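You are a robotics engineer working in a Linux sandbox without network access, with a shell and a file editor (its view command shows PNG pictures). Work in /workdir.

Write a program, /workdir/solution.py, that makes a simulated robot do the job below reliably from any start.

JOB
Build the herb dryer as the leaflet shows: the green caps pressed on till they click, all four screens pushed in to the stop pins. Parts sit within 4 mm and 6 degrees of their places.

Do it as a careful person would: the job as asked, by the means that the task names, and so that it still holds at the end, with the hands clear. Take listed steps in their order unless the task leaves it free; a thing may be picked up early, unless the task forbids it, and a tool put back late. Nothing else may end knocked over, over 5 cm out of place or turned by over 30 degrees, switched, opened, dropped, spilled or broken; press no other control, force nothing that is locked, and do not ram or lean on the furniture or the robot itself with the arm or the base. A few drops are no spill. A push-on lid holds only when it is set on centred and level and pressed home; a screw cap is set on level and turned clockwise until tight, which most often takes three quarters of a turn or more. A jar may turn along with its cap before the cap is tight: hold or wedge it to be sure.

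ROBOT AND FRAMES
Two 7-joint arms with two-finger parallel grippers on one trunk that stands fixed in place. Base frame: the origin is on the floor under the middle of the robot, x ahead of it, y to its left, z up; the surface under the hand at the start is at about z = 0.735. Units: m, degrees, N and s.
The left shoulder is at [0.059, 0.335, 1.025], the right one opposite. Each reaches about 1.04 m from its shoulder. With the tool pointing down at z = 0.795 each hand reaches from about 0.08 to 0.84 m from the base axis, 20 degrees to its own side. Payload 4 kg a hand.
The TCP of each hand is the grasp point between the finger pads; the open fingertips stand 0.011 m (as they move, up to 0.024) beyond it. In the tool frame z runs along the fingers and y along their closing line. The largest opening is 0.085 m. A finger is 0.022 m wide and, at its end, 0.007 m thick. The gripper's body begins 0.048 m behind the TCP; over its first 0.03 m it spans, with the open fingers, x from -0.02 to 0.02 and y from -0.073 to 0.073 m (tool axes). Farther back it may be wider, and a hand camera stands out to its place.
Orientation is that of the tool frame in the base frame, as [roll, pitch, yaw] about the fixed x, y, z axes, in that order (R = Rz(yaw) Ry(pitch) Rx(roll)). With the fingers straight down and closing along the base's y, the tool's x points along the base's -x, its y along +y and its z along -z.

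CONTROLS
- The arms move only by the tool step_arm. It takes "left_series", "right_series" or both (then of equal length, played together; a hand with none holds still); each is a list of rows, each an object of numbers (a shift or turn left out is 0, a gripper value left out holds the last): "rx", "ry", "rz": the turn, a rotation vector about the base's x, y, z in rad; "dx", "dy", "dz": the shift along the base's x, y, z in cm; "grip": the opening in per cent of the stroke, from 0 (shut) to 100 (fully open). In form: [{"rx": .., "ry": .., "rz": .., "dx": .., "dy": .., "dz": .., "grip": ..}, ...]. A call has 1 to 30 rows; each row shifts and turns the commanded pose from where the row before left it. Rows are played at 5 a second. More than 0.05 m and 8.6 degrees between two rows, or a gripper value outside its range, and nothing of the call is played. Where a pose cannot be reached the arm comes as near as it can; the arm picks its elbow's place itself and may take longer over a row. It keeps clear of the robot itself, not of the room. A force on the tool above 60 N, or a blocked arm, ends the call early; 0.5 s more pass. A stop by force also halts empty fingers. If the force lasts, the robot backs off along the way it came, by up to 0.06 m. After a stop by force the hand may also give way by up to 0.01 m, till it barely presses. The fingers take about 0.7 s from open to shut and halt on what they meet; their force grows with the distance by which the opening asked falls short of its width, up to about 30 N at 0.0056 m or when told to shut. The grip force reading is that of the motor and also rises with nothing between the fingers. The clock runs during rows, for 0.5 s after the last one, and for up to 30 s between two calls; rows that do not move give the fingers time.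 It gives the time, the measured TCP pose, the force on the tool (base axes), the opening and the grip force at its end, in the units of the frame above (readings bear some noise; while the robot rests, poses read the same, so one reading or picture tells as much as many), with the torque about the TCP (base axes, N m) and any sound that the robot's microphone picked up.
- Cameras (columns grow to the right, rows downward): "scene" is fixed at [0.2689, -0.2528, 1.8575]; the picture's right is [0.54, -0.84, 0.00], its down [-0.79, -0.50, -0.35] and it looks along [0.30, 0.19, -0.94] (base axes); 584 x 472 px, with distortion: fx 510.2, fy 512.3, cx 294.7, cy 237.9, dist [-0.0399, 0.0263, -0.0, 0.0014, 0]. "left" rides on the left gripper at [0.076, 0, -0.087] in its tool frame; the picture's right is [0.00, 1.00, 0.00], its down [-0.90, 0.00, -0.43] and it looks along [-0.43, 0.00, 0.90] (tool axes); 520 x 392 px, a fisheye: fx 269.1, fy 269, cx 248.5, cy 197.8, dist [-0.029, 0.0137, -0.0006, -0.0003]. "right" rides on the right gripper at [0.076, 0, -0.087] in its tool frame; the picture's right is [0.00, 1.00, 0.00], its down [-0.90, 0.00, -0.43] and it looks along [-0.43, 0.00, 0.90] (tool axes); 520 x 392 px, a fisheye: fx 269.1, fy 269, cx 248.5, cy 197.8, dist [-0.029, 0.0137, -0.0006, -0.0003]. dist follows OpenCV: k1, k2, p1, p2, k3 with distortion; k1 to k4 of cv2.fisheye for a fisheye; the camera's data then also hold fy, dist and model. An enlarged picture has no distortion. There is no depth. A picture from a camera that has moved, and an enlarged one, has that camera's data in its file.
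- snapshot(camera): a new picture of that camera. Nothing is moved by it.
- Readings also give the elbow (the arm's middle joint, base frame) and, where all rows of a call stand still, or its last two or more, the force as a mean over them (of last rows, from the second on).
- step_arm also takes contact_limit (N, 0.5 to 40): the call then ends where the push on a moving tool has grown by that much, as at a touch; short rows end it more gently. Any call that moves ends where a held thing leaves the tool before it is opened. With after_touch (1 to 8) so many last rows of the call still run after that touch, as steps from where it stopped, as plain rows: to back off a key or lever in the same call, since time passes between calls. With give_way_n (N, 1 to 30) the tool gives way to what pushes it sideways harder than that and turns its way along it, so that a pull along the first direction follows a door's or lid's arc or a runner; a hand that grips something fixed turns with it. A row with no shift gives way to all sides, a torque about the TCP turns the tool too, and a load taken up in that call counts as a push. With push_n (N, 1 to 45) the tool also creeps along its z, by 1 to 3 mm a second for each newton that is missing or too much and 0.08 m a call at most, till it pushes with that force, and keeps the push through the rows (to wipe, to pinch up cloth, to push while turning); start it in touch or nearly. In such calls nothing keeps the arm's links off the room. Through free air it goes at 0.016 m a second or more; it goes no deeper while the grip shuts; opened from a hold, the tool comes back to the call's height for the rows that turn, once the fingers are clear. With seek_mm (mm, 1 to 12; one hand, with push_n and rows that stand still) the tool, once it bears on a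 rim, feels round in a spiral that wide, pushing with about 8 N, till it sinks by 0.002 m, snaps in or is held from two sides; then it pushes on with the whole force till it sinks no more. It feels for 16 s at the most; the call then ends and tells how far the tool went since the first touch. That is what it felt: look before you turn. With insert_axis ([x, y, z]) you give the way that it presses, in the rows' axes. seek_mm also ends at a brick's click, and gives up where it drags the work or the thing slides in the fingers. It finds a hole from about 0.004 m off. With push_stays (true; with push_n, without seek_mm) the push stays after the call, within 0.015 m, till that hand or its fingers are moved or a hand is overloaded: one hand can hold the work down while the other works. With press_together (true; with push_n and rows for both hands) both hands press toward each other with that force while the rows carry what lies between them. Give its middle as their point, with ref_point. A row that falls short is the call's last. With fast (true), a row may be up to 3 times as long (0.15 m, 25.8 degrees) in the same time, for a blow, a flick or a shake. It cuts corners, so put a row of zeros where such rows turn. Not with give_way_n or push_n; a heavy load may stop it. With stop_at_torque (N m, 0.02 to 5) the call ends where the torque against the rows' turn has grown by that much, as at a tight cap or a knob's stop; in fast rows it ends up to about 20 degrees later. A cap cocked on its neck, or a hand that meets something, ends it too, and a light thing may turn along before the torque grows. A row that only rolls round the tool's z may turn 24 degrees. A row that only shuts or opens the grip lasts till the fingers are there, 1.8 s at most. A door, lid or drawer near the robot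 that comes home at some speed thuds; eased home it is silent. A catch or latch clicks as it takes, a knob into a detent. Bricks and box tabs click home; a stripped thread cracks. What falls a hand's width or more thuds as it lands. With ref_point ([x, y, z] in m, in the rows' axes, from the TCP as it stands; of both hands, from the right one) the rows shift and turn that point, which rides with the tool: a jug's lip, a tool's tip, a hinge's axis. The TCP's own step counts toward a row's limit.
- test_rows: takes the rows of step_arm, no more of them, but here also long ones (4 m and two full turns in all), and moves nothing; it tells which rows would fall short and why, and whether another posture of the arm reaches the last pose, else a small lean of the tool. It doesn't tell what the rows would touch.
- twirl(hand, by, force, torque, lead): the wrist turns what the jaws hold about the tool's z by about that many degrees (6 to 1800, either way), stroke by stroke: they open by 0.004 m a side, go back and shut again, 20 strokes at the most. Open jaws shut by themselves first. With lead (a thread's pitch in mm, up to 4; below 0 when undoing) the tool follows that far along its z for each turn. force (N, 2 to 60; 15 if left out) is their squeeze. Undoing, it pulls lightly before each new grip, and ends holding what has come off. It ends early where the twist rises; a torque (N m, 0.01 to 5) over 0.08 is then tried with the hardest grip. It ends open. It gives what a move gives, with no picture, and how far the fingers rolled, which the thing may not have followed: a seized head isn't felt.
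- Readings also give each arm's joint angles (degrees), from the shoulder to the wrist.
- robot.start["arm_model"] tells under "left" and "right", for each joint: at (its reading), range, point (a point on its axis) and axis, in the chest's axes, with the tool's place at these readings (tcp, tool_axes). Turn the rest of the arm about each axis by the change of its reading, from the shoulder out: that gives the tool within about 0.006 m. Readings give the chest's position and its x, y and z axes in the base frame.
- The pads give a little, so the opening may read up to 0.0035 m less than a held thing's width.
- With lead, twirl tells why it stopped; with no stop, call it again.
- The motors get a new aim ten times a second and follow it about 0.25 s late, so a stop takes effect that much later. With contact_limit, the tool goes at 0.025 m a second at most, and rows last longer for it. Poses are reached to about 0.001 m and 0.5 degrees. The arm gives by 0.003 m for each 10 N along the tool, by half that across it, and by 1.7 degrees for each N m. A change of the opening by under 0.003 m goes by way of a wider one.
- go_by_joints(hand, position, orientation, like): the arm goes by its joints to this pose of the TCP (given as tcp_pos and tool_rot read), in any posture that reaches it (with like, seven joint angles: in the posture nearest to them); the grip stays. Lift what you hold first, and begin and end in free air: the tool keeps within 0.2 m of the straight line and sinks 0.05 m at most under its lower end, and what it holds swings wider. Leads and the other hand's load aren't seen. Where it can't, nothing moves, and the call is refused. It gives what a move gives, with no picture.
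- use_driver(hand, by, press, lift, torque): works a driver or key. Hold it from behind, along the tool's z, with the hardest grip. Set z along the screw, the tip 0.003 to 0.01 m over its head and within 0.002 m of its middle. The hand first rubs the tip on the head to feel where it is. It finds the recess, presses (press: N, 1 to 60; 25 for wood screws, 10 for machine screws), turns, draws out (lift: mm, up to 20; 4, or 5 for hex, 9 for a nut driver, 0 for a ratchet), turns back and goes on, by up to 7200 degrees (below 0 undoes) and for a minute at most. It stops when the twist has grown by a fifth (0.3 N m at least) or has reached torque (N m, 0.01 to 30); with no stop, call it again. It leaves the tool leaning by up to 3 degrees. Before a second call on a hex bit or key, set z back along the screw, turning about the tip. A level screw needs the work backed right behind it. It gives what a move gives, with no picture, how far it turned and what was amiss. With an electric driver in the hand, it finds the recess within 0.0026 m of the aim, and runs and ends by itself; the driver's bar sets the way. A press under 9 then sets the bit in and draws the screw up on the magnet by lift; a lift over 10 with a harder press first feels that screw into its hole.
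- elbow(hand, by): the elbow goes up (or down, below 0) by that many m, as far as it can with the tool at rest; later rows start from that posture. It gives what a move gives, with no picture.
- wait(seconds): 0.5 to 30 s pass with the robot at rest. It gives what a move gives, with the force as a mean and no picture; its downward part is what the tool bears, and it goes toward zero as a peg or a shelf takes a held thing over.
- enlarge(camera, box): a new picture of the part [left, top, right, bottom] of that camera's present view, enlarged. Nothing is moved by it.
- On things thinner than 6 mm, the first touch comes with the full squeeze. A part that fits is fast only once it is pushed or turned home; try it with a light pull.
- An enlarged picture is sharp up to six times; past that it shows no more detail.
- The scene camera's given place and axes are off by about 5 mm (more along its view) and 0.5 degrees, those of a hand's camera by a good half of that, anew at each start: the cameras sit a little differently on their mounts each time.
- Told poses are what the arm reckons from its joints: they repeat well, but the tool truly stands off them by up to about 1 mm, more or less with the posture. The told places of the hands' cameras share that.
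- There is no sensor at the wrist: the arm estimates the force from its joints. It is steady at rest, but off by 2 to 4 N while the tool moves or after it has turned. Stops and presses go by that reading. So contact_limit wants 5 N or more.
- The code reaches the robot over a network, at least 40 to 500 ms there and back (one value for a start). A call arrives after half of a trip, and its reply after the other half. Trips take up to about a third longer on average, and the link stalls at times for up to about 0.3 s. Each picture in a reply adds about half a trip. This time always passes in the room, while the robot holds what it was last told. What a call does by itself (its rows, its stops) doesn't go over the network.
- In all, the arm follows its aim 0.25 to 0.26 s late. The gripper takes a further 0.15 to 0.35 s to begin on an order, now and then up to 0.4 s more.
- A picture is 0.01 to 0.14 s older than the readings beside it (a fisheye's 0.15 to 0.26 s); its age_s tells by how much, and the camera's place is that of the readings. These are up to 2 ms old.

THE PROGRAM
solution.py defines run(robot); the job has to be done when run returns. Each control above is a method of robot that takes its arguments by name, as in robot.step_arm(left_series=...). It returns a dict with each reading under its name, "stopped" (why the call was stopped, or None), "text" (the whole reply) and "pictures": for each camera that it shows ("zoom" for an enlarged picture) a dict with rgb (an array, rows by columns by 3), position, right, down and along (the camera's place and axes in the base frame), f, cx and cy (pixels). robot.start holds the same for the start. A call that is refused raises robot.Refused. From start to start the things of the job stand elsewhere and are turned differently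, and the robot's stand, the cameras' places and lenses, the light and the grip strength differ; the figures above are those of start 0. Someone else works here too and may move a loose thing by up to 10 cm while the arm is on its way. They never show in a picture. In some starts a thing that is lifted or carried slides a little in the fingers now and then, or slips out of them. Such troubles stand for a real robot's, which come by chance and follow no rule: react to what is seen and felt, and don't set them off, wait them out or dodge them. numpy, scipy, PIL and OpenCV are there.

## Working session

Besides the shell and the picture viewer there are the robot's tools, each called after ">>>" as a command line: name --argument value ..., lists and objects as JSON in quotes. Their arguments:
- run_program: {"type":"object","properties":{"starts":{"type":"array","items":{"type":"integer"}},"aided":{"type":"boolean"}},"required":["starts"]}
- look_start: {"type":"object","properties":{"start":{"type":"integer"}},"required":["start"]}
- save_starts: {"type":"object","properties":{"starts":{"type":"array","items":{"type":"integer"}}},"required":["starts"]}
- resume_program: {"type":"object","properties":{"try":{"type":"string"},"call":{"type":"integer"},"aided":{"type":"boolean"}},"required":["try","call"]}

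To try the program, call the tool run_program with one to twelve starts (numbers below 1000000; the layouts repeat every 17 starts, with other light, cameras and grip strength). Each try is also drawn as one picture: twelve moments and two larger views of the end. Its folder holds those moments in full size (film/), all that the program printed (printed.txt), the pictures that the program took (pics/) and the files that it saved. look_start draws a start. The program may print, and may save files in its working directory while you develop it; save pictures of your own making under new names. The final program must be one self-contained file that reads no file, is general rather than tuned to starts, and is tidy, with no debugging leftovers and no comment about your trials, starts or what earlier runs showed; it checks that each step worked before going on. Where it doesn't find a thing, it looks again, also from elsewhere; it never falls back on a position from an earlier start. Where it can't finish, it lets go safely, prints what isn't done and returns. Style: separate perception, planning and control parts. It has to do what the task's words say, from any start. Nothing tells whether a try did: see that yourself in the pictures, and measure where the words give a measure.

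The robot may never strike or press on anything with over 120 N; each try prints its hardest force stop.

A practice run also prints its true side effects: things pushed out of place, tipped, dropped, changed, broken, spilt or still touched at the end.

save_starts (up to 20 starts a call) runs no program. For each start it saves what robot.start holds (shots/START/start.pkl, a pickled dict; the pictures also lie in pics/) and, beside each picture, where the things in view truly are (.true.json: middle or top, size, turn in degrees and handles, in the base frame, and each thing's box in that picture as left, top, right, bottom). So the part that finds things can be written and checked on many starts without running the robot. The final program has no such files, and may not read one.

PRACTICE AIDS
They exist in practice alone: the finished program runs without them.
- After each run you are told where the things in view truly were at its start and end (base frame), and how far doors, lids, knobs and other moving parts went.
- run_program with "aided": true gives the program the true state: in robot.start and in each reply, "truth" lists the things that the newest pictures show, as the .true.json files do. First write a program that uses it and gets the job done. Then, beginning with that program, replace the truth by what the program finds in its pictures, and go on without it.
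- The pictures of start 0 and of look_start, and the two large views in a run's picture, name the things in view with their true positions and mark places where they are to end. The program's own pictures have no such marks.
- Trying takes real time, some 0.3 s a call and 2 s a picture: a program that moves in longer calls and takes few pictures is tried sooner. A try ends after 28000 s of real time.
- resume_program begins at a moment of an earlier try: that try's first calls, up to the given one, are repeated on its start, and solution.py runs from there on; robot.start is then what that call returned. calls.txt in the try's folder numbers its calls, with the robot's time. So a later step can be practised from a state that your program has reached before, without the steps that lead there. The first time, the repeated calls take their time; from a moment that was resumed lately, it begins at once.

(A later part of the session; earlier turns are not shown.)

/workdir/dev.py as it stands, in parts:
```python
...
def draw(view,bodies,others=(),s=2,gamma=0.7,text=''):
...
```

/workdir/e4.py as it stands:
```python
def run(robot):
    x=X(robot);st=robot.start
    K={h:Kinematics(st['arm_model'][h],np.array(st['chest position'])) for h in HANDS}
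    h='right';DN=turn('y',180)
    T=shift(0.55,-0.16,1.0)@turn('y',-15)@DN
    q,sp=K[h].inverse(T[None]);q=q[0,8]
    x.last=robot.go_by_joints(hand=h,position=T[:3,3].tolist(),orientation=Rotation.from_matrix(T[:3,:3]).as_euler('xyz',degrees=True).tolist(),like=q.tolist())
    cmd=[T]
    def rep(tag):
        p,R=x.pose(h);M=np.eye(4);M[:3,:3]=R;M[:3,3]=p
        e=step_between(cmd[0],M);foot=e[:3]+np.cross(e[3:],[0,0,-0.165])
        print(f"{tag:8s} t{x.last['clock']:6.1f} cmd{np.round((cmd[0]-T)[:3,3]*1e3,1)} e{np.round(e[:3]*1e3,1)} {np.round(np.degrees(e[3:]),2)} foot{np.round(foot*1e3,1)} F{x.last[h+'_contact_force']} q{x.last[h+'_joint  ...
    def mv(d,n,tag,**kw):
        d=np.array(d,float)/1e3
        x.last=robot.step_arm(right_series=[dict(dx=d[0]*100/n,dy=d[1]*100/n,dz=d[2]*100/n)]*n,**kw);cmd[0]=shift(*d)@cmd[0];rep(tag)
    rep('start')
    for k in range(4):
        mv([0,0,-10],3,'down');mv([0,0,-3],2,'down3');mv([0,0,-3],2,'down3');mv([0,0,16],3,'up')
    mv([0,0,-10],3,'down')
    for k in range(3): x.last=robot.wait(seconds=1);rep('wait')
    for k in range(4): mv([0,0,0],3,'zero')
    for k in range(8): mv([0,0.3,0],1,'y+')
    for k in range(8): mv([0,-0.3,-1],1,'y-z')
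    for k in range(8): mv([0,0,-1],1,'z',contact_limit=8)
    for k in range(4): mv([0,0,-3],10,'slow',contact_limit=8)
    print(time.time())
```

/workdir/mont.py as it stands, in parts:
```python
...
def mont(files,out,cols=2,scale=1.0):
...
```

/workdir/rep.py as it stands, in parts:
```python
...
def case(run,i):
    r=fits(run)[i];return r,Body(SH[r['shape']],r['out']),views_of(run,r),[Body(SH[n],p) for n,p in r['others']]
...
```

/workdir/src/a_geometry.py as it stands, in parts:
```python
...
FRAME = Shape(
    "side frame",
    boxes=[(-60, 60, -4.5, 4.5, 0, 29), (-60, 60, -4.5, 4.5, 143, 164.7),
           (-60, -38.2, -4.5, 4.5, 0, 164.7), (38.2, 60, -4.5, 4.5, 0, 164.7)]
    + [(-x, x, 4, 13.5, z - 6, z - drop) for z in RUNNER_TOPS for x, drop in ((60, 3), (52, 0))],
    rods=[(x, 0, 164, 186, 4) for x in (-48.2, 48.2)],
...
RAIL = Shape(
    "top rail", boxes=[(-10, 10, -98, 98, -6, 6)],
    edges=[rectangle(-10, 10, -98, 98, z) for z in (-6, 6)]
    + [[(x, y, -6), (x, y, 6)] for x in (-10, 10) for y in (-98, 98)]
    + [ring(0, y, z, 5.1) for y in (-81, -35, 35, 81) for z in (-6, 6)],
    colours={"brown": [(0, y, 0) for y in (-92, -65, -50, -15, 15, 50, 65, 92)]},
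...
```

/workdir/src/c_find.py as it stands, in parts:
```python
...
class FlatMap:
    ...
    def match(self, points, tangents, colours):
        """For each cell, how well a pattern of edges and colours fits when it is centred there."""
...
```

>>> run_program --starts '[6,0,12]' --aided true

```text
start 6: the program ran to its end; ended at 1098 s after 697 calls; force stops 0; side effects: dryer pin1 is still touched; picture: runs/009_start6/film.png
truly, at the start (base frame, m): side frame middle [0.531, 0.349, 0.837], turned -90.0 degrees; top rail middle [0.401, 0.016, 0.75], turned -90.0 degrees; stop pin middle [0.417, 0.357, 0.839], turned -90.0 degrees; side frame middle [0.531, -0.317, 0.837], turned 90.0 degrees; top rail middle [0.346, 0.016, 0.75], turned -90.0 degrees; stop pin middle [0.415, -0.325, 0.839], turned -90.0 degrees; gauze screen middle [0.384, 0.231, 0.752], turned -90.0 degrees; gauze screen middle [0.384, -0.199, 0.752], turned -90.0 degrees; gauze screen middle [0.538, 0.231, 0.752], turned -90.0 degrees; gauze screen middle [0.538, -0.199, 0.752], turned -90.0 degrees; green cap middle [0.502, 0.458, 0.744], turned -127.0 degrees; green cap middle [0.362, -0.489, 0.744], turned -9.0 degrees; green cap middle [0.313, 0.129, 0.753], turned -179.0 degrees; green cap middle [0.313, -0.361, 0.753], turned 84.0 degrees; dryer base middle [0.521, 0.016, 0.757], turned -90.0 degrees; dryer work board middle [0.461, 0.016, 0.762], turned -90.0 degrees
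truly, at the end (base frame, m): side frame middle [0.517, 0.092, 0.848], turned -90.0 degrees; top rail middle [0.558, 0.016, 0.929], turned 88.0 degrees; stop pin middle [0.417, 0.357, 0.839], turned -90.0 degrees; side frame middle [0.514, -0.06, 0.85], turned 90.0 degrees; top rail middle [0.462, 0.016, 0.923], turned -92.0 degrees; stop pin middle [0.577, -0.011, 1.046], turned -123.0 degrees; gauze screen middle [0.384, 0.231, 0.752], turned -90.0 degrees; gauze screen middle [0.384, -0.199, 0.752], turned -90.0 degrees; gauze screen middle [0.538, 0.231, 0.752], turned -90.0 degrees; gauze screen middle [0.538, -0.199, 0.752], turned -90.0 degrees; green cap middle [0.561, 0.097, 0.942], turned -151.0 degrees; green cap middle [0.466, 0.097, 0.939], turned -11.0 degrees; green cap middle [0.554, -0.064, 0.946], turned 117.0 degrees; green cap middle [0.459, -0.064, 0.939], turned 98.0 degrees; dryer base middle [0.52, 0.016, 0.757], turned -90.0 degrees; dryer work board middle [0.461, 0.016, 0.762], turned -90.0 degrees
front rail: the top rail does not go in
right stop pin: the stop pin does not go in
right stop pin: there is no place to lay the stop pin down
right stop pin: there is no place to lay the stop pin down
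Traceback (most recent call last):
  File "solution.py", line 1937, in run
    try: _run(_Proxy(robot))
         ~~~~^^^^^^^^^^^^^^^
  File "solution.py", line 1856, in run
    job.run()
    ~~~~~~~^^
  File "solution.py", line 1572, in run
    self.complete(step)
    ~~~~~~~~~~~~~^^^^^^
  File "solution.py", line 1579, in complete
    self.free_hands()
    ~~~~~~~~~~~~~~~^^
  File "solution.py", line 1910, in f
    try: r = real(s, *a, **k)
             ~~~~^^^^^^^^^^^^
  File "solution.py", line 1928, in _count
    if _S['setbacks'] > DEV_MAX: raise RuntimeError('too many setbacks')
                                 ^^^^^^^^^^^^^^^^^^^^^^^^^^^^^^^^^^^^^^^
RuntimeError: too many setbacks

calls 697 clock 1098 real 1748 cpu 167

start 0: the program ran to its end; ended at 1650 s after 814 calls; force stops 0; side effects: dryer screen1 is still touched; picture: runs/009_start0/film.png
truly, at the start (base frame, m): side frame middle [0.631, 0.25, 0.837], turned -90.0 degrees; top rail middle [0.501, -0.084, 0.75], turned -90.0 degrees; stop pin middle [0.517, 0.257, 0.839], turned -90.0 degrees; side frame middle [0.631, -0.417, 0.837], turned 90.0 degrees; top rail middle [0.446, -0.084, 0.75], turned -90.0 degrees; stop pin middle [0.515, -0.425, 0.839], turned -90.0 degrees; gauze screen middle [0.484, 0.131, 0.752], turned -90.0 degrees; gauze screen middle [0.468, -0.283, 0.752], turned 9.0 degrees; gauze screen middle [0.638, 0.131, 0.752], turned -90.0 degrees; gauze screen middle [0.638, -0.299, 0.752], turned -90.0 degrees; green cap middle [0.574, 0.289, 0.753], turned 154.0 degrees; green cap middle [0.563, -0.517, 0.744], turned 58.0 degrees; green cap middle [0.703, 0.354, 0.744], turned 142.0 degrees; green cap middle [0.41, -0.546, 0.744], turned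 -94.0 degrees; dryer work board middle [0.561, -0.084, 0.762], turned -90.0 degrees; dryer base middle [0.621, -0.084, 0.757], turned -90.0 degrees
truly, at the end (base frame, m): side frame middle [0.621, -0.008, 0.845], turned -90.0 degrees; top rail middle [0.67, -0.084, 0.923], turned -90.0 degrees; stop pin middle [0.671, -0.048, 0.849], turned 165.0 degrees; side frame middle [0.621, -0.16, 0.845], turned 90.0 degrees; top rail middle [0.572, -0.085, 0.923], turned -90.0 degrees; stop pin middle [0.671, -0.12, 0.849], turned 15.0 degrees; gauze screen middle [0.605, -0.084, 0.852], turned -90.0 degrees; gauze screen middle [0.673, -0.404, 1.065], turned -23.0 degrees; gauze screen middle [0.605, -0.083, 0.788], turned -90.0 degrees; gauze screen middle [0.605, -0.085, 0.82], turned -90.0 degrees; green cap middle [0.669, -0.004, 0.938], turned -160.0 degrees; green cap middle [0.669, -0.164, 0.938], turned 26.0 degrees; green cap middle [0.573, -0.004, 0.938], turned 82.0 degrees; green cap middle [0.573, -0.164, 0.938], turned -87.0 degrees
left side frame: the side frame left the fingers
screen 4: the right arm refused a move: it found no way there; nothing moved
screen 4: the right arm refused a move: it found no way there; nothing moved
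screen 4: the right arm refused a move: it found no way there; nothing moved
Traceback (most recent call last):
  File "solution.py", line 1937, in run
    try: _run(_Proxy(robot))
         ~~~~^^^^^^^^^^^^^^^
  File "solution.py", line 1856, in run
    job.run()
    ~~~~~~~^^
  File "solution.py", line 1572, in run
    self.complete(step)
    ~~~~~~~~~~~~~^^^^^^
  File "solution.py", line 1579, in complete
    self.free_hands()
    ~~~~~~~~~~~~~~~^^
  File "solution.py", line 1910, in f
    try: r = real(s, *a, **k)
             ~~~~^^^^^^^^^^^^
  File "solution.py", line 1928, in _count
    if _S['setbacks'] > DEV_MAX: raise RuntimeError('too many setbacks')
                                 ^^^^^^^^^^^^^^^^^^^^^^^^^^^^^^^^^^^^^^^
RuntimeError: too many setbacks

calls 814 clock 1641 real 2416 cpu 294

start 12: the program ran to its end; ended at 1386 s after 641 calls; force stops 0; side effects: none; picture: runs/009_start12/film.png
truly, at the start (base frame, m): side frame middle [0.581, 0.349, 0.837], turned -90.0 degrees; top rail middle [0.451, 0.016, 0.75], turned -90.0 degrees; stop pin middle [0.467, 0.357, 0.839], turned -90.0 degrees; side frame middle [0.581, -0.318, 0.837], turned 90.0 degrees; top rail middle [0.372, -0.001, 0.75], turned -110.0 degrees; stop pin middle [0.465, -0.325, 0.839], turned -90.0 degrees; gauze screen middle [0.434, 0.231, 0.752], turned -90.0 degrees; gauze screen middle [0.434, -0.199, 0.752], turned -90.0 degrees; gauze screen middle [0.588, 0.231, 0.752], turned -90.0 degrees; gauze screen middle [0.588, -0.199, 0.752], turned -90.0 degrees; green cap middle [0.392, 0.461, 0.744], turned 76.0 degrees; green cap middle [0.524, -0.451, 0.744], turned 80.0 degrees; green cap middle [0.344, 0.123, 0.744], turned 23.0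 degrees; green cap middle [0.529, -0.498, 0.744], turned -20.0 degrees; dryer base middle [0.571, 0.016, 0.757], turned -90.0 degrees; dryer work board middle [0.511, 0.016, 0.762], turned -90.0 degrees
truly, at the end (base frame, m): side frame middle [0.571, 0.091, 0.845], turned -90.0 degrees; top rail middle [0.62, 0.016, 0.923], turned -90.0 degrees; stop pin middle [0.467, 0.357, 0.839], turned -90.0 degrees; side frame middle [0.572, -0.06, 0.845], turned 90.0 degrees; top rail middle [0.524, 0.016, 0.923], turned -90.0 degrees; stop pin middle [0.465, -0.325, 0.839], turned -90.0 degrees; gauze screen middle [0.434, 0.231, 0.752], turned -90.0 degrees; gauze screen middle [0.434, -0.199, 0.752], turned -90.0 degrees; gauze screen middle [0.588, 0.231, 0.752], turned -90.0 degrees; gauze screen middle [0.588, -0.199, 0.752], turned -90.0 degrees; green cap middle [0.619, 0.095, 0.938], turned 57.0 degrees; green cap middle [0.62, -0.065, 0.938], turned 152.0 degrees; green cap middle [0.56, -0.038, 0.779], turned 118.0 degrees; green cap middle [0.524, -0.065, 0.938], turned 24.0 degrees; dryer work board middle [0.511, 0.016, 0.762], turned -90.0 degrees; dryer base middle [0.571, 0.016, 0.757], turned -90.0 degrees
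right cap of the rear rail: the green cap is not where it was
right cap of the rear rail: no grasp brings the green cap to its place
right cap of the rear rail: no grasp brings the green cap to its place
left cap of the front rail: no grasp brings the green cap to its place
Traceback (most recent call last):
  File "solution.py", line 1937, in run
    try: _run(_Proxy(robot))
         ~~~~^^^^^^^^^^^^^^^
  File "solution.py", line 1856, in run
    job.run()
    ~~~~~~~^^
  File "solution.py", line 1572, in run
    self.complete(step)
    ~~~~~~~~~~~~~^^^^^^
  File "solution.py", line 1579, in complete
    self.free_hands()
    ~~~~~~~~~~~~~~~^^
  File "solution.py", line 1910, in f
    try: r = real(s, *a, **k)
             ~~~~^^^^^^^^^^^^
  File "solution.py", line 1928, in _count
    if _S['setbacks'] > DEV_MAX: raise RuntimeError('too many setbacks')
                                 ^^^^^^^^^^^^^^^^^^^^^^^^^^^^^^^^^^^^^^^
RuntimeError: too many setbacks

calls 641 clock 1386 real 2016 cpu 405
```

View /workdir/runs/009_start0/film.png

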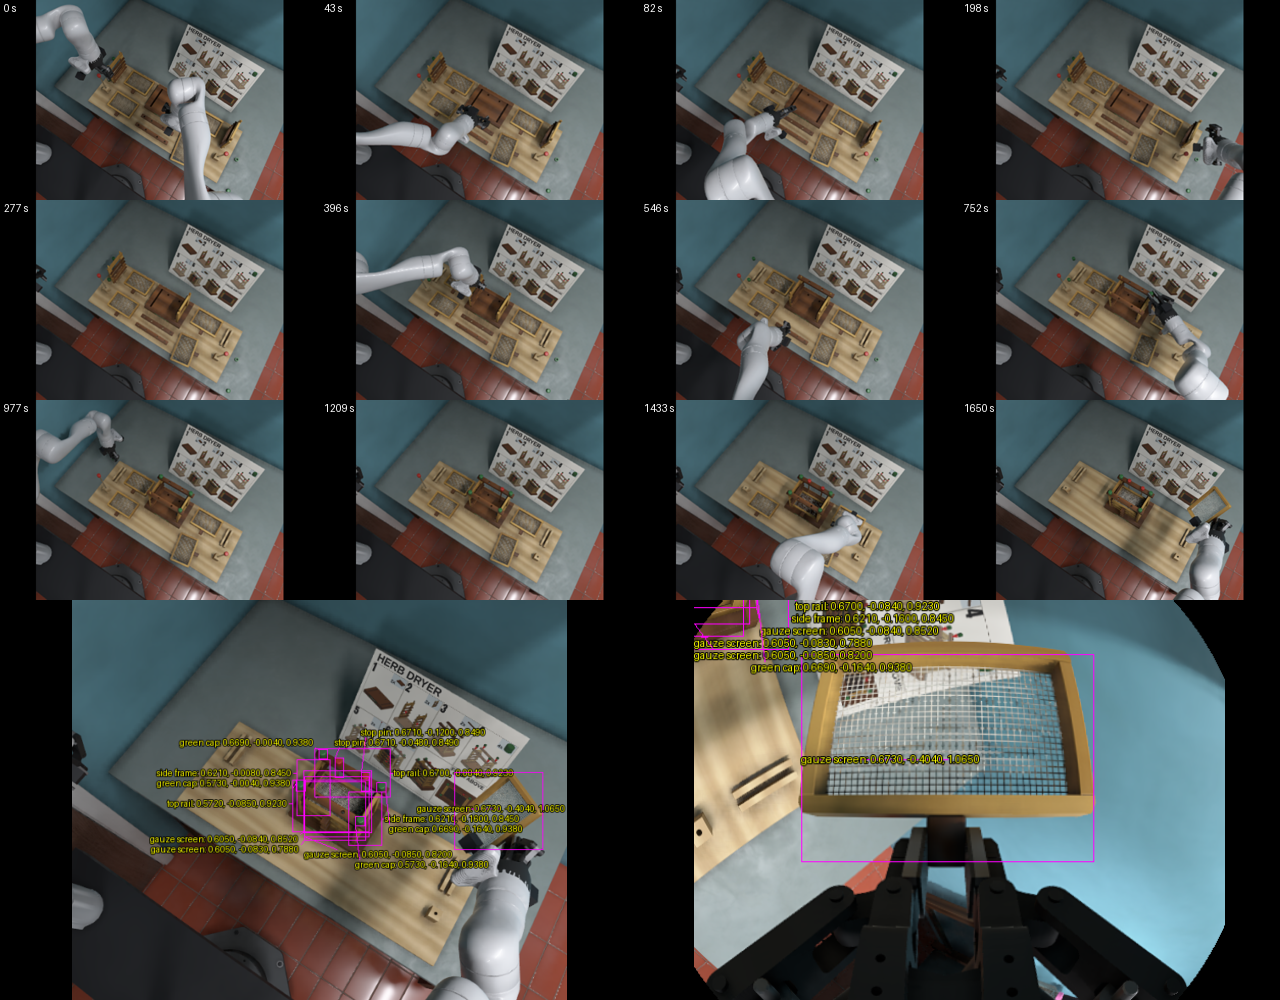

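```bash
cd /workdir; cat > sm.sh <<'EOF'
#!/bin/bash
# short story of a run
for r in "$@"; do echo "== $r"; grep -E "SETBACK|FIT_PART|NEXT_TRANSFER ->|ENTERED|PASS_GATE|sound|hear|REFUSED|CRASH" /workdir/runs/$r/log.txt | python3 -c "
import sys,re
o=''
for l in sys.stdin:
    n=l.split()[0][1:];l=l.split('] ',1)[1].strip()
    if l.startswith('FIT_PART'): o+='\n'+n+' '+''.join(w[0] for w in l.split('===== ')[1].replace('of the ','').split())+':'
    elif l.startswith('NEXT'): w=l.split();o+=' '+w[2][0]+w[3]+' '+w[4][4:]+('*' if 'STAGE' in l else '')
    elif l.startswith('PASS'): o+=' G'
    elif 'ENTERED' in l: o+=' '+l.split('seated=')[1][0]+l.split(' off')[1]
    elif 'SETBACK' in l: o+=' !!'+n+l[10:]
    elif l.startswith('>'): o+=' <'+n+' '+re.sub(r'.*(sound|hear)','',l)[:40].strip()+'>'
    else: o+=' '+l[:60]
print(o.strip())"; done
EOF
chmod +x sm.sh; ./sm.sh 009_start0 009_start6 009_start12
```

```text
== 009_start0
63 rsf: r1/-0>0/0 484 G T(-0.4 2.9 0.5)(-1.2 0.1 -0.1)
107 lsf: l15v/180>15v/180 496 !!124 pick the side frame left the fingers
140 lsf: l15v/179>15v/180 496 G T(-0.3 -0.3 0.5)(0.0 -0.2 0.1)
186 rr: r15v/-90>15v/-90 176 G G T(0.8 0.9 0.8)(0.0 -1.8 0.1)
239 fr: r15v/90>15v/90 176 G G T(-0.1 -0.3 0.4)(-0.2 -0.8 -0.3)
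286 rcrr: r45^/60>45v/90 144* r15^/91>75v/60 188 G <350 d: snap stopped in row 7 (right hand): t> T(0.4 0.2 -0.2)(0.8 0.2 0.0)
363 lcrr: l15v/90>15v/135 204 G T(0.3 0.6 -0.2)(-0.1 -0.7 0.0)
409 rcfr: r0/60>0/60 252 G <440 d: snap> T(0.4 0.2 -0.1)(0.1 -0.3 -0.0)
451 lcfr: l0/-15>0/-75 252 G T(0.4 0.0 -0.8)(-0.2 0.4 -0.0)
493 rsp: r30v/59>30v/165 184 G G T(-1.1 -1.5 -0.9)(0.3 -0.1 0.0)
605 lsp: l29v/-90>30v/165 184 G G T(-1.8 1.3 0.4)(0.3 -0.3 0.0)
659 s1: l30v/-180>30v/180 224 G T(1.0 0.6 -0.1)(0.1 -0.5 -0.0)
699 s2: r15^/-0>15^/-0 124 G T(1.4 -1.1 -0.3)(-0.0 -0.4 0.1)
744 s3: r30^/0>30^/-0 224 G T(1.6 0.3 0.0)(0.2 -0.6 0.1)
791 s4: r30^/99>30^/-0 200 REFUSED go_by_joints it found no way there; nothing moved !!812 fit_part the right arm refused a move: it found no way there; nothing moved REFUSED go_by_joints it found no way there; nothing moved !!813 free_hands the right arm refused a move: it found no way there; nothing moved REFUSED go_by_joints it found no way there; nothing moved !!814 free_hands the right arm refused a move: it found no way there; nothing moved CRASH Traceback (most recent call last):
== 009_start6
47 rsf: r1/0>0/0 484 G T(-0.3 0.5 -0.1)(-0.1 0.1 -0.4)
92 lsf: l1/0>0/0 484 G T(0.5 -0.3 0.1)(-0.1 0.2 0.1)
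137 rr: l15v/-90>15v/90 176 G G T(0.4 0.6 -0.8)(0.5 -1.1 0.1)
185 fr: l15v/90>15v/90 232 G !!263 pass_gate the top rail does not go in
289 fr: l15v/-120>15v/-90 232 G G T(-0.2 -0.6 -1.0)(0.1 -0.1 0.2)
353 rcrr: r0/180>0/120 252 G T(-0.3 0.3 -1.0)(-0.1 0.2 0.0)
397 lcrr: l0/-45>0/-75 252 G T(0.5 0.1 -0.9)(-0.4 0.6 -0.0)
439 rcfr: r30v/-61>30v/-45 208 G <499 d: snap> T(0.1 -1.6 1.4)(3.6 -0.0 -0.0)
510 lcfr: r15v/-90>15v/-90 260 G <543 d: snap> T(-1.2 -0.0 -1.7)(0.3 -0.3 -0.0)
554 rsp: r31v/-73>30v/-105 184 G G F(2.9 -5.5 -0.8)(-3.2 -3.2 -0.0) r16^/47>15^/45 140 G G !!695 pass_gate the stop pin does not go in !!697 free_hands there is no place to lay the stop pin down !!697 free_hands there is no place to lay the stop pin down CRASH Traceback (most recent call last):
== 009_start12
49 rsf: r1/-0>0/-0 484 G T(-0.4 0.7 0.8)(0.1 -0.0 -0.0)
95 lsf: l1/-0>0/-0 484 G T(0.1 0.9 2.2)(0.3 0.1 -0.1)
140 rr: l15v/90>15v/90 176 G G T(0.7 -0.2 -0.6)(0.0 0.7 -0.2)
187 fr: l15v/70>15v/90 176 G G T(-0.2 0.4 -0.9)(0.1 0.4 -0.0)
232 rcrr: r15v/179>15v/165 272 G r32v/116>0/60 252 G F(0.1 -0.2 -2.9)(0.2 0.6 0.0) r14v/150>15v/150 204 G F(-1.8 0.7 -4.2)(-0.0 -1.4 0.0) r16v/150>15v/150 160 G <373 d: thud> !!381 inspect the green cap is not where it was
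412 rcrr: !!422 next_transfer no grasp brings the green cap to its place
458 rcrr: !!468 next_transfer no grasp brings the green cap to its place
504 rcrr: r15v/74>15v/150 260 G <537 d: snap> T(0.1 0.1 -0.7)(0.1 -0.2 -0.0)
547 lcrr: l2/-75>0/-90 252 G T(0.0 -0.4 -1.1)(-0.2 0.3 -0.0)
591 rcfr: r0/0>0/45 252 G <623 d: snap> T(0.7 0.1 -0.2)(0.2 0.7 0.0)
632 lcfr: !!641 next_transfer no grasp brings the green cap to its place CRASH Traceback (most recent call last):
```

```bash
cd /workdir && cat > lg.py <<'EOF'
"""python3 lg.py RUN from to [regex to drop]: compact log"""
import sys,re
a,b=int(sys.argv[2]),int(sys.argv[3]);drop=sys.argv[4] if len(sys.argv)>4 else 'XXXX';last=None
for l in open(f'/workdir/runs/{sys.argv[1]}/log.txt'):
    m=re.match(r'\[(\d+) \d+s\] *(.*)',l)
    if not m or not a<=int(m[1])<=b or re.search(drop,m[2]): continue
    t=m[2].replace('contact_limit=','L').replace('go_by_joints','J').replace('side frame','frame').replace('green cap','cap').replace('top rail','rail').replace('stop pin','pin').replace('gauze ','').replace('-0.0','0').replace(' 0.0',' 0').replace('(0.0','(0').replace('-0 ','0 ').replace('-0)','0)')
    t=re.sub(r'stopped in row (\d+) \(\w+ hand\): the force on the tool changed.*',r'TOUCH\1',t)
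    if t.startswith('truth'): t=re.sub(r'-?\d\.\d+(?=[,)])',lambda x:str(round(float(x[0])*1000)),m[2]).replace(',','').replace('truth side ','T ').replace('truth green ','T ').replace('truth top ','T ').replace('truth stop ','T ').replace('truth gauze ','T ')
    if t.startswith('fit'):
        k=[float(x) for x in re.findall(r'-?\d+\.?\d*',t.split(' s0')[-1].split(' s1')[-1])][1:4]
        if last and last[0]==m[1] and max(abs(x-y) for x,y in zip(k,last[1]))<0.3: continue
        last=m[1],k;t=t[4:]
    print(m[1],t.replace('> ',''))
EOF
python3 lg.py 009_start0 384 409 'J '; echo; python3 lg.py 009_start0 437 442 'J |#'; echo;  python3 lg.py 009_start0 119 125 'J |#'; grep -c "sound" runs/009_start0/log.txt; grep "sound" runs/009_start*/log.txt | cut -c1-170
```

```text
384 #208 cap s1.00 (573.8 287.0 795.4)(0.1 0 -89.7) d(0.6 -1.0 -0.3)(0 -0.1 0.1)
385 T cap (751 322 1068) -175.0 24
385 l J (743.3 321.2 1086.0) F(-1 1 0) gap18.9
386 T cap (669 -3 967) -161.0 0
386 l J (665.8 0.9 986.7) F(0 1 -1) gap18.9
386 INSERT 
388 #210 cap s1.00 (670.7 -3.8 964.7)(0 0 -45.0) d(0.6 -0.4 -0.1)(0 0.1 0)
388 #212 frame s0.00 (621.3 -3.0 751.0)(0.1 0 -180.0) d(0 0 0)(0 0 0)
389 T cap (668 -1 957) -161.0 0
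389 l rows3(-0.8 1.0 -10.5) L7.0 (664.6 2.7 976.3) F(0 -1 1) gap18.9
389 PASS_GATE 
391 #213 cap s0.99 (669.7 -2.6 953.9)(-0.1 0.4 -45.0) d(0.2 -0.2 -0.5)(0.2 0.3 0)
391 #215 frame s0.00 (621.3 -3.0 751.0)(0.1 0 -180.0) d(0 0 0)(0 0 0)
392 T cap (668 -2 954) -161.0 0
392 l rows1(-0.3 0.2 -2.7) L7.0 (664.2 2.4 973.4) F(0 0 0) gap18.9
393 T frame (621 -160 846) 90.0 0
393 T cap (668 -2 948) -161.0 1
393 l rows9(0.1 0 -8.0) L7.0 (664.2 2.4 967.1) F(0 0 4) gap18.9
394 T frame (621 -7 846) -90.0 1
394 T rail (669 -82 923) -90.0 0
394 T rail (573 -83 923) -90.0 0
394 T cap (668 -1 946) -161.0 0
394 T cap (669 -163 938) 26.0 0
395 #216 cap s1.00 (669.4 -2.8 943.1)(-0.2 0.1 -44.9) d(0 0.1 0.4)(0.1 0.2 0)
396 T rail (669 -83 923) -90.0 0
396 T rail (572 -83 923) -90.0 0
396 T cap (668 -1 942) -161.0 1
396 l rows1(0 -0.1 -3.0) L7.0 (664.4 2.5 961.8) F(1 0 0) gap18.9
397 T frame (621 -7 846) -90.0 0
397 T cap (668 -2 938) -161.0 1
397 T cap (669 -164 938) 26.0 0
397 l rows7(0 0 -6.8) L7.0 (664.9 2.5 957.3) F(0 0 3) gap18.9
398 T rail (670 -84 923) -90.0 0
398 T rail (573 -84 923) -91.0 0
398 T cap (669 -3 938) -161.0 0
398 l rows12(-0.1 0 -11.2) L35 (665.4 1.3 956.5) F(-2 0 13) gap18.9
399 l rows2(0.8 -0.9 11.6) (665.4 1.4 956.6) F(-1 0 2) gap18.9
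400 l rows1(0 0 0) grip41 (665.4 1.3 955.6) F(-1 1 -1) gap34.8
401 l rows5(-8.9 8.2 42.4) (655.6 9.4 998.5) F(1 0 -3) gap34.8
401 INSPECT 
402 l J (680.5 42.4 1031.8) F(1 2 -2) gap34.8
405 l J (780.8 -106.8 1207.4) F(3 2 -2) gap34.8
406 l J (792.9 -57.7 1202.9) F(4 4 0) gap34.8
407 l J (600.4 1.7 1016.3) F(3 4 0) gap34.8
409 #218 cap s0.87 (668.6 -2.2 936.9)(0.4 -0.6 -44.9) d(-2.3 1.8 2.3)(0.1 -0.1 0)
409 #219 frame s0.84 (619.7 -2.6 751.6)(-0.1 -0.1 -179.9) d(-1.5 0.1 0.6)(0.2 0.1 0.1)
409 INSPECT -(668.6 -2.2 936.9)(0.4 -0.6 -44.9) ENTERED seated=True off(0.3 0.6 -0.2)(-0.1 -0.7 0)
409 FIT_PART ===== right cap of the front rail
409 INSPECT 

439 T cap (572 -163 943) -93.0 1
439 r rows1(0.3 -0.1 -2.4) L7.0 (571.4 -163.5 961.0) F(2 2 2) gap18.9
440 T cap (573 -164 938) -93.0 0
440 r rows8(0.1 0 -7.1) L7.0 (571.9 -163.6 956.4) F(-2 -2 4) gap18.9 heard: snap
441 T rail (670 -83 923) -90.0 0
441 T cap (573 -163 938) -87.0 0
441 r rows12(0 0 -11.2) L35 (572.1 -163.0 952.2) F(-3 1 13) gap18.9
442 r rows1(0.3 0.5 9.2) (571.9 -163.3 952.3) F(1 0 -1) gap18.9

120 l rows3(5.5 -0.1 -17.1) L7.0 (620.5 252.1 934.1) F(-1 0 2) gap25.2
121 l rows7(7.0 0.6 -26.0) L7.0 (627.6 253.0 907.9) F(-1 0 -1) gap25.2
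122 l rows1(0 0 0) grip0 (627.5 252.8 907.8) F(-1 0 -1) gap8.7
124 T frame (632 248 837) -90.0 2
124 l rows12(0 -0.1 70.1) (627.7 253.1 954.3) F(0 0 -1) gap0.0 stopped in row 10 (left hand): the held thing left the tool; the commanded pose is now the measured one
124 SETBACK in pick the frame left the fingers
124 FREE_HANDS 
124 SURVEY 
125 l J (626.0 281.3 1026.1) F(0 1 -2) gap0.0
0
```

```bash
cd /workdir && for s in 0 6 12; do echo == $s; python3 lg.py 009_start$s 0 9999 'J |#|truth|^[A-Z]' | grep -B1 -A1 --no-group-separator "L35" | cut -c1-110; done; grep -i -c "snap\b" runs/009_start0/calls.txt; python3 lg.py 009_start12 262 296 'J |#' | grep -v "T rail\|T pin\|T screen"
```

```text
== 0
351 r rows5(-1.3 -0.6 -4.4) L7.0 (658.1 -181.4 947.1) F(1 0 1) gap18.9 TOUCH5
352 r rows16(-0.4 0.4 -15.6) L35 (659.2 -179.4 944.0) F(2 -1 18) gap18.9
353 r rows2(1.3 1.3 12.2) (659.2 -179.0 944.4) F(0 -1 4) gap18.9
397 l rows7(0 0 -6.8) L7.0 (664.9 2.5 957.3) F(0 0 3) gap18.9
398 l rows12(-0.1 0 -11.2) L35 (665.4 1.3 956.5) F(-2 0 13) gap18.9
399 l rows2(0.8 -0.9 11.6) (665.4 1.4 956.6) F(-1 0 2) gap18.9
440 r rows8(0.1 0 -7.1) L7.0 (571.9 -163.6 956.4) F(-2 -2 4) gap18.9 heard: snap
441 r rows12(0 0 -11.2) L35 (572.1 -163.0 952.2) F(-3 1 13) gap18.9
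442 r rows1(0.3 0.5 9.2) (571.9 -163.3 952.3) F(1 0 -1) gap18.9
482 l rows8(0 0 -7.0) L7.0 (573.9 -4.5 956.2) F(0 0 2) gap18.9
483 l rows12(-0.1 -0.1 -11.2) L35 (574.4 -5.6 953.3) F(-3 0 14) gap18.9
484 l rows1(0.6 -0.5 9.4) (574.5 -5.6 953.4) F(0 0 2) gap18.9
== 6
386 r rows8(0 -0.1 -7.1) L7.0 (566.6 -61.9 954.8) F(1 0 0) gap18.6
387 r rows11(0 -0.1 -11.0) L35 (567.4 -60.9 953.7) F(-2 0 14) gap18.6
388 r rows1(0.7 1.0 9.5) (567.4 -61.2 954.0) F(0 1 1) gap18.6
428 l rows8(-0.1 0.1 -7.3) L7.0 (568.9 95.7 956.5) F(0 0 2) gap18.6
429 l rows12(0.1 -0.1 -11.2) L35 (569.5 95.0 953.7) F(-2 1 13) gap18.6
430 l rows1(0.2 -0.3 8.7) (569.1 95.2 953.9) F(0 1 2) gap18.6
499 r rows7(0 0 -6.9) L7.0 (478.2 -69.8 956.9) F(-4 -1 5) gap18.6 heard: snap
500 r rows12(0.3 -0.2 -11.2) L35 (478.3 -70.1 955.6) F(-4 0 19) gap18.6
501 r rows2(-0.7 0.6 11.4) (478.4 -70.4 955.7) F(1 0 -1) gap18.6
543 r rows8(0.2 -0.2 -7.3) L7.0 (472.8 89.0 956.2) F(-2 -1 3) gap18.6 heard: snap
544 r rows12(0 -0.2 -11.2) L35 (472.7 90.4 954.8) F(0 2 16) gap18.6
545 r rows2(-0.1 2.0 10.9) (473.0 90.2 955.0) F(1 2 3) gap18.6
== 12
264 r rows9(-0.3 0 -8.8) L7.0 (612.2 -63.3 965.4) F(1 1 0) gap18.9 TOUCH7
265 r rows20(-0.3 -0.1 -19.8) L35 (613.1 -62.0 957.8) F(-2 0 16) gap18.9
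266 r rows2(1.0 1.1 11.9) (612.8 -61.8 958.1) F(-1 0 3) gap18.9
301 r rows8(-0.4 -0.3 -7.4) L7.0 (619.8 -64.5 965.2) F(-1 0 0) gap18.9 TOUCH7
302 r rows19(-0.3 0 -18.2) L35 (620.2 -63.8 955.3) F(0 -1 14) gap18.9
303 r rows1(0.5 0.5 8.1) (620.6 -64.2 955.6) F(1 -1 3) gap18.9
335 r rows9(-0.3 -0.1 -8.4) L7.0 (614.2 -62.0 969.1) F(-2 0 -1) gap18.9 TOUCH8
336 r rows20(-1.0 -0.2 -19.6) L35 (613.8 -60.7 960.8) F(-1 0 16) gap18.9
337 r rows2(0.4 1.3 11.1) (613.3 -60.8 961.3) F(0 0 3) gap18.9
370 r rows8(0 0 -7.1) L7.0 (610.0 -61.0 963.7) F(1 1 0) gap18.9
371 r rows11(0.1 -0.1 -10.9) L35 (610.9 -60.2 958.3) F(-1 -1 9) gap18.9
372 r rows1(0.2 0.7 4.9) (610.3 -60.3 958.3) F(-1 0 3) gap18.9
536 r rows10(0.1 -0.6 -9.4) L7.0 (613.9 -61.6 964.4) F(-2 0 1) gap18.9 TOUCH9
537 r rows21(-1.0 -0.7 -20.3) L35 (615.3 -62.0 954.5) F(2 0 16) gap18.9 heard: snap
538 r rows2(2.1 0.2 10.2) (615.6 -61.9 954.6) F(0 0 4) gap18.9
580 l rows9(-0.4 0.8 -8.4) L7.0 (619.0 94.2 957.4) F(0 0 2) gap18.9
581 l rows12(0 -0.2 -11.1) L35 (620.2 93.4 956.0) F(-2 0 10) gap18.9
582 l rows1(0.8 0.1 9.8) (619.8 94.8 956.3) F(0 0 0) gap18.9
622 r rows7(0.1 0 -6.9) L7.0 (523.1 -64.2 958.0) F(0 0 4) gap18.9
623 r rows12(0 -0.1 -11.2) L35 (523.1 -62.5 956.4) F(-4 1 17) gap18.9 heard: snap
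624 r rows2(0 1.8 10.6) (523.3 -63.0 956.5) F(0 2 1) gap18.9
0
262 r rows1(0 0.4 -2.5) L7.0 (612.3 -63.2 965.5) F(1 0 3) gap18.9
263 T cap (615 -63 948) 9.0 1
263 r rows8(-0.1 -0.1 -7.2) L7.0 (612.2 -63.4 965.4) F(0 0 1) gap18.9 TOUCH8
264 r rows9(-0.3 0 -8.8) L7.0 (612.2 -63.3 965.4) F(1 1 0) gap18.9 TOUCH7
265 T frame (573 -60 847) 90.0 2
265 T cap (615 -62 943) 27.0 39
265 r rows20(-0.3 -0.1 -19.8) L35 (613.1 -62.0 957.8) F(-2 0 16) gap18.9
266 T frame (573 -60 847) 90.0 1
266 T cap (615 -61 944) 28.0 39
266 r rows2(1.0 1.1 11.9) (612.8 -61.8 958.1) F(-1 0 3) gap18.9
267 T cap (614 -62 942) 30.0 37
267 r rows1(0 0 0) grip41 (612.7 -62.1 957.1) F(-1 0 0) gap35.2
268 r rows5(-11.6 3.1 42.7) (600.9 -58.9 999.6) F(1 0 1) gap35.2
268 INSPECT 
269 r J (605.4 -63.4 1044.3) F(-1 0 1) gap35.2
272 r J (583.0 -122.2 983.1) F(1 -2 0) gap35.2
273 r J (618.9 -163.5 975.8) F(4 -4 -2) gap35.2
275 INSPECT -(614.0 -63.1 940.4)(-8.3 -31.0 2.6)
275 NEXT_TRANSFER 
275 NEXT_TRANSFER -right 32v/116>0/60 area252 cost7.7 (0 0 19.7)(180.0 0 180.0)
275 PICK 
276 r rows1(0 0 0) grip41 (618.9 -163.4 975.9) F(4 -4 -2) gap35.2
277 r J (561.5 -129.1 1005.6) F(-1 -1 -2) gap35.2
278 r J (581.1 -55.4 994.6) F(-1 2 -1) gap35.2
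281 r rows4(10.0 -3.7 -14.8) L7.0 (590.3 -58.7 980.3) F(0 0 1) gap35.2
282 r rows7(14.0 -3.4 -22.9) L7.0 (604.6 -62.6 956.7) F(0 -1 1) gap35.2
283 T frame (571 -61 845) 90.0 0
283 T cap (614 -63 942) 32.0 37
283 r rows1(0 0 0) grip0 (604.2 -62.4 957.2) F(0 -1 2) gap18.9
285 T cap (614 -64 988) 32.0 37
285 r rows8(0 0.1 45.2) (604.5 -62.6 1002.9) F(0 0 -1) gap18.9
286 T cap (614 -63 988) 32.0 37
288 T cap (621 -67 1001) -5.0 22
288 r J (615.2 -66.1 1017.5) F(2 0 -2) gap18.9
289 T cap (618 -64 969) -33.0 7
289 r J (618.2 -65.3 986.8) F(0 -3 -4) gap18.9
289 INSERT 
292 T cap (620 -62 962) -33.0 4
292 r rows2(2.1 0.7 -8.7) L7.0 (619.3 -64.3 979.1) F(2 1 0) gap18.9
292 PASS_GATE 
293 T cap (620 -62 961) -33.0 4
295 T cap (621 -63 958) -33.0 3
295 r rows2(-0.2 -0.4 -3.4) L7.0 (619.6 -64.9 975.8) F(-1 1 0) gap18.9
296 T cap (620 -62 949) -33.0 3
296 r rows9(-0.1 0.1 -8.1) L7.0 (619.6 -64.3 966.9) F(0 -1 0) gap18.9
```

```bash
cd /workdir && python3 lg.py 009_start12 0 262 'J |rows|^truth' | grep -E "CALIBRATE -|frame s.*\(5[67][0-9.]+ -6|^25[0-9].*cap" | cut -c1-130; python3 lg.py 009_start12 85 262 | grep "T frame (57. -6" | tr '\n' ' '; python3 lg.py 009_start12 255 262 | grep "#"| cut -c1-30 | tr '\n' ' '
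```

```text
15 CALIBRATE -left mount (1.3 -5.9 -1.7)(-0.1 0 -0.1) base (570.7 16.0 768.6)(0 0 -0.1)
29 CALIBRATE -right mount (0.5 -0.9 -5.0)(0.1 -0.2 -0.3) base (570.4 14.7 769.7)(0 0 -0.1)
74 #32 frame s0.92 (570.3 -66.2 787.2)(-0.1 0.1 -0.1) d(0.3 -0.3 0.3)(0 0 0.1)
79 #35 frame s0.88 (570.4 -66.5 776.7)(-0.1 0.1 -0.1) d(0.1 0 0.2)(0 0 0)
83 #38 frame s0.87 (570.8 -65.5 766.6)(0.2 -0.3 -0.4) d(-0.3 -0.1 0)(-0.1 -0.1 0)
83 #39 frame s0.78 (571.5 -65.6 767.9)(0.2 3.7 -0.2) d(6.8 -0.2 1.1)(0 3.8 0.1)
95 #40 frame s0.88 (570.5 -65.2 751.8)(0.1 0.1 -0.2) d(0.1 0.4 -0.8)(-0.4 0.1 0.1)
162 #66 frame s0.78 (570.2 -66.2 752.2)(-0.3 0 -0.2) d(-0.4 -0.4 0.4)(-0.4 -0.1 0)
165 #70 frame s0.80 (570.1 -65.6 752.0)(-0.1 0 -0.1) d(-0.1 0.3 -0.2)(0.2 0 0)
172 #76 frame s0.81 (570.0 -65.9 752.2)(-0.3 0 -0.1) d(-0.1 0 0.2)(-0.2 0 0)
187 #81 frame s0.85 (570.6 -65.3 753.6)(-0.2 -0.2 0) d(0.3 0.4 1.4)(0.1 -0.2 0.1)
208 #93 frame s0.74 (570.0 -65.6 753.8)(-0.6 -0.1 0) d(-0.5 0.4 0.2)(-0.4 0.1 0)
211 #97 frame s0.76 (569.9 -65.4 753.7)(-0.4 -0.2 -0.1) d(-0.2 -0.1 -0.1)(0.2 0 0)
218 #103 frame s0.73 (569.5 -65.8 754.1)(-0.8 -0.2 -0.2) d(-0.5 0.1 0.4)(-0.3 0 -0.1)
232 #108 frame s0.83 (569.9 -65.3 753.5)(-0.1 -0.2 -0.1) d(0.5 -0.6 -0.6)(0.7 0.1 0.1)
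250 #122 cap s0.98 (347.3 121.8 785.9)(0.1 -0.3 -0.8) d(2.0 0.2 -1.1)(0 -0.3 0)
254 #124 cap s0.95 (620.0 -65.4 965.3)(0.2 -0.4 -14.8) d(0 -0.4 -0.3)(0 0.2 0)
254 #126 frame s0.00 (569.9 -65.3 753.5)(-0.1 -0.2 -0.1) d(0 0 0)(0 0 0)
257 #127 cap s0.98 (617.6 -64.9 956.7)(-0.1 0.4 -14.8) d(0.2 0.2 -0.1)(0.1 0.2 0)
257 #129 frame s0.00 (569.9 -65.3 753.5)(-0.1 -0.2 -0.1) d(0 0 0)(0 0 0)
85 T frame (571 -61 846) 90.0 0 86 T frame (571 -60 846) 90.0 0 87 T frame (571 -60 845) 90.0 0 257 #127 cap s0.98 (617.6 -64. 257 #129 frame s0.00 (569.9 -6 261 #130 cap s0.99 (617.9 -65. 
```

```bash
cd /workdir && cat > t12.py <<'EOF'
from rep import *
T=[]
for run,i in [('009_start12',120),('009_start12',124),('009_start12',127),('009_start0',210),('009_start0',213),('009_start0',216)]:
    r,b,V,O=case(run,i);v=V[0];s=400/v.size[0]
    T.append(draw(v,[b]+[o for o in O if o.shape in (FRAME,RAIL)],O+[b],s=s,text=f'{i}'))
mont(T,'/tmp/o.png',3)
EOF
python3 t12.py; python3 lg.py 009_start12 239 257 | grep "cap\|rows\|J" | cut -c1-120
```

```text
239 r rows1(0 0 0) grip41 (299.8 -424.3 1080.2) F(0 -1 1) gap35.2
240 l J (300.3 455.4 1080.3) F(0 -1 -1) gap35.7
241 r J (327.5 122.3 804.5) F(0 0 7) gap35.2
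243 #121 cap s1.00 (345.3 122.3 742.6)(0.1 0 -0.8) d(2.0 -0.1 -0.6)(0.1 0 0)
244 r rows4(6.4 -1.0 -17.4) L7.0 (334.5 122.1 787.9) F(-1 -1 0) gap35.2
245 r rows7(7.0 -0.2 -26.1) L7.0 (341.5 122.0 761.8) F(0 1 0) gap35.2
246 r rows1(0 0 0) grip0 (341.5 121.9 761.7) F(0 0 0) gap18.9
248 T cap (344 122 789) 23.0 0
248 r rows8(0 -0.1 45.0) (341.7 121.4 806.6) F(2 1 1) gap18.9
249 T cap (344 122 788) 23.0 0
250 #122 cap s0.98 (347.3 121.8 785.9)(0.1 -0.3 -0.8) d(2.0 0.2 -1.1)(0 -0.3 0)
251 T cap (496 51 1034) 14.0 11
251 r J (490.6 48.6 1050.9) F(1 1 0) gap18.9
252 T cap (617 -64 968) 9.0 0
252 r J (614.5 -64.6 985.5) F(-1 3 -1) gap18.9
254 #124 cap s0.95 (620.0 -65.4 965.3)(0.2 -0.4 -14.8) d(0 -0.4 -0.3)(0 0.2 0)
255 T cap (615 -63 960) 9.0 0
255 r rows2(-2.1 0.2 -9.0) L7.0 (612.0 -63.8 977.4) F(1 -2 0) gap18.9
256 T cap (615 -64 960) 9.0 0
257 #127 cap s0.98 (617.6 -64.9 956.7)(-0.1 0.4 -14.8) d(0.2 0.2 -0.1)(0.1 0.2 0)
```

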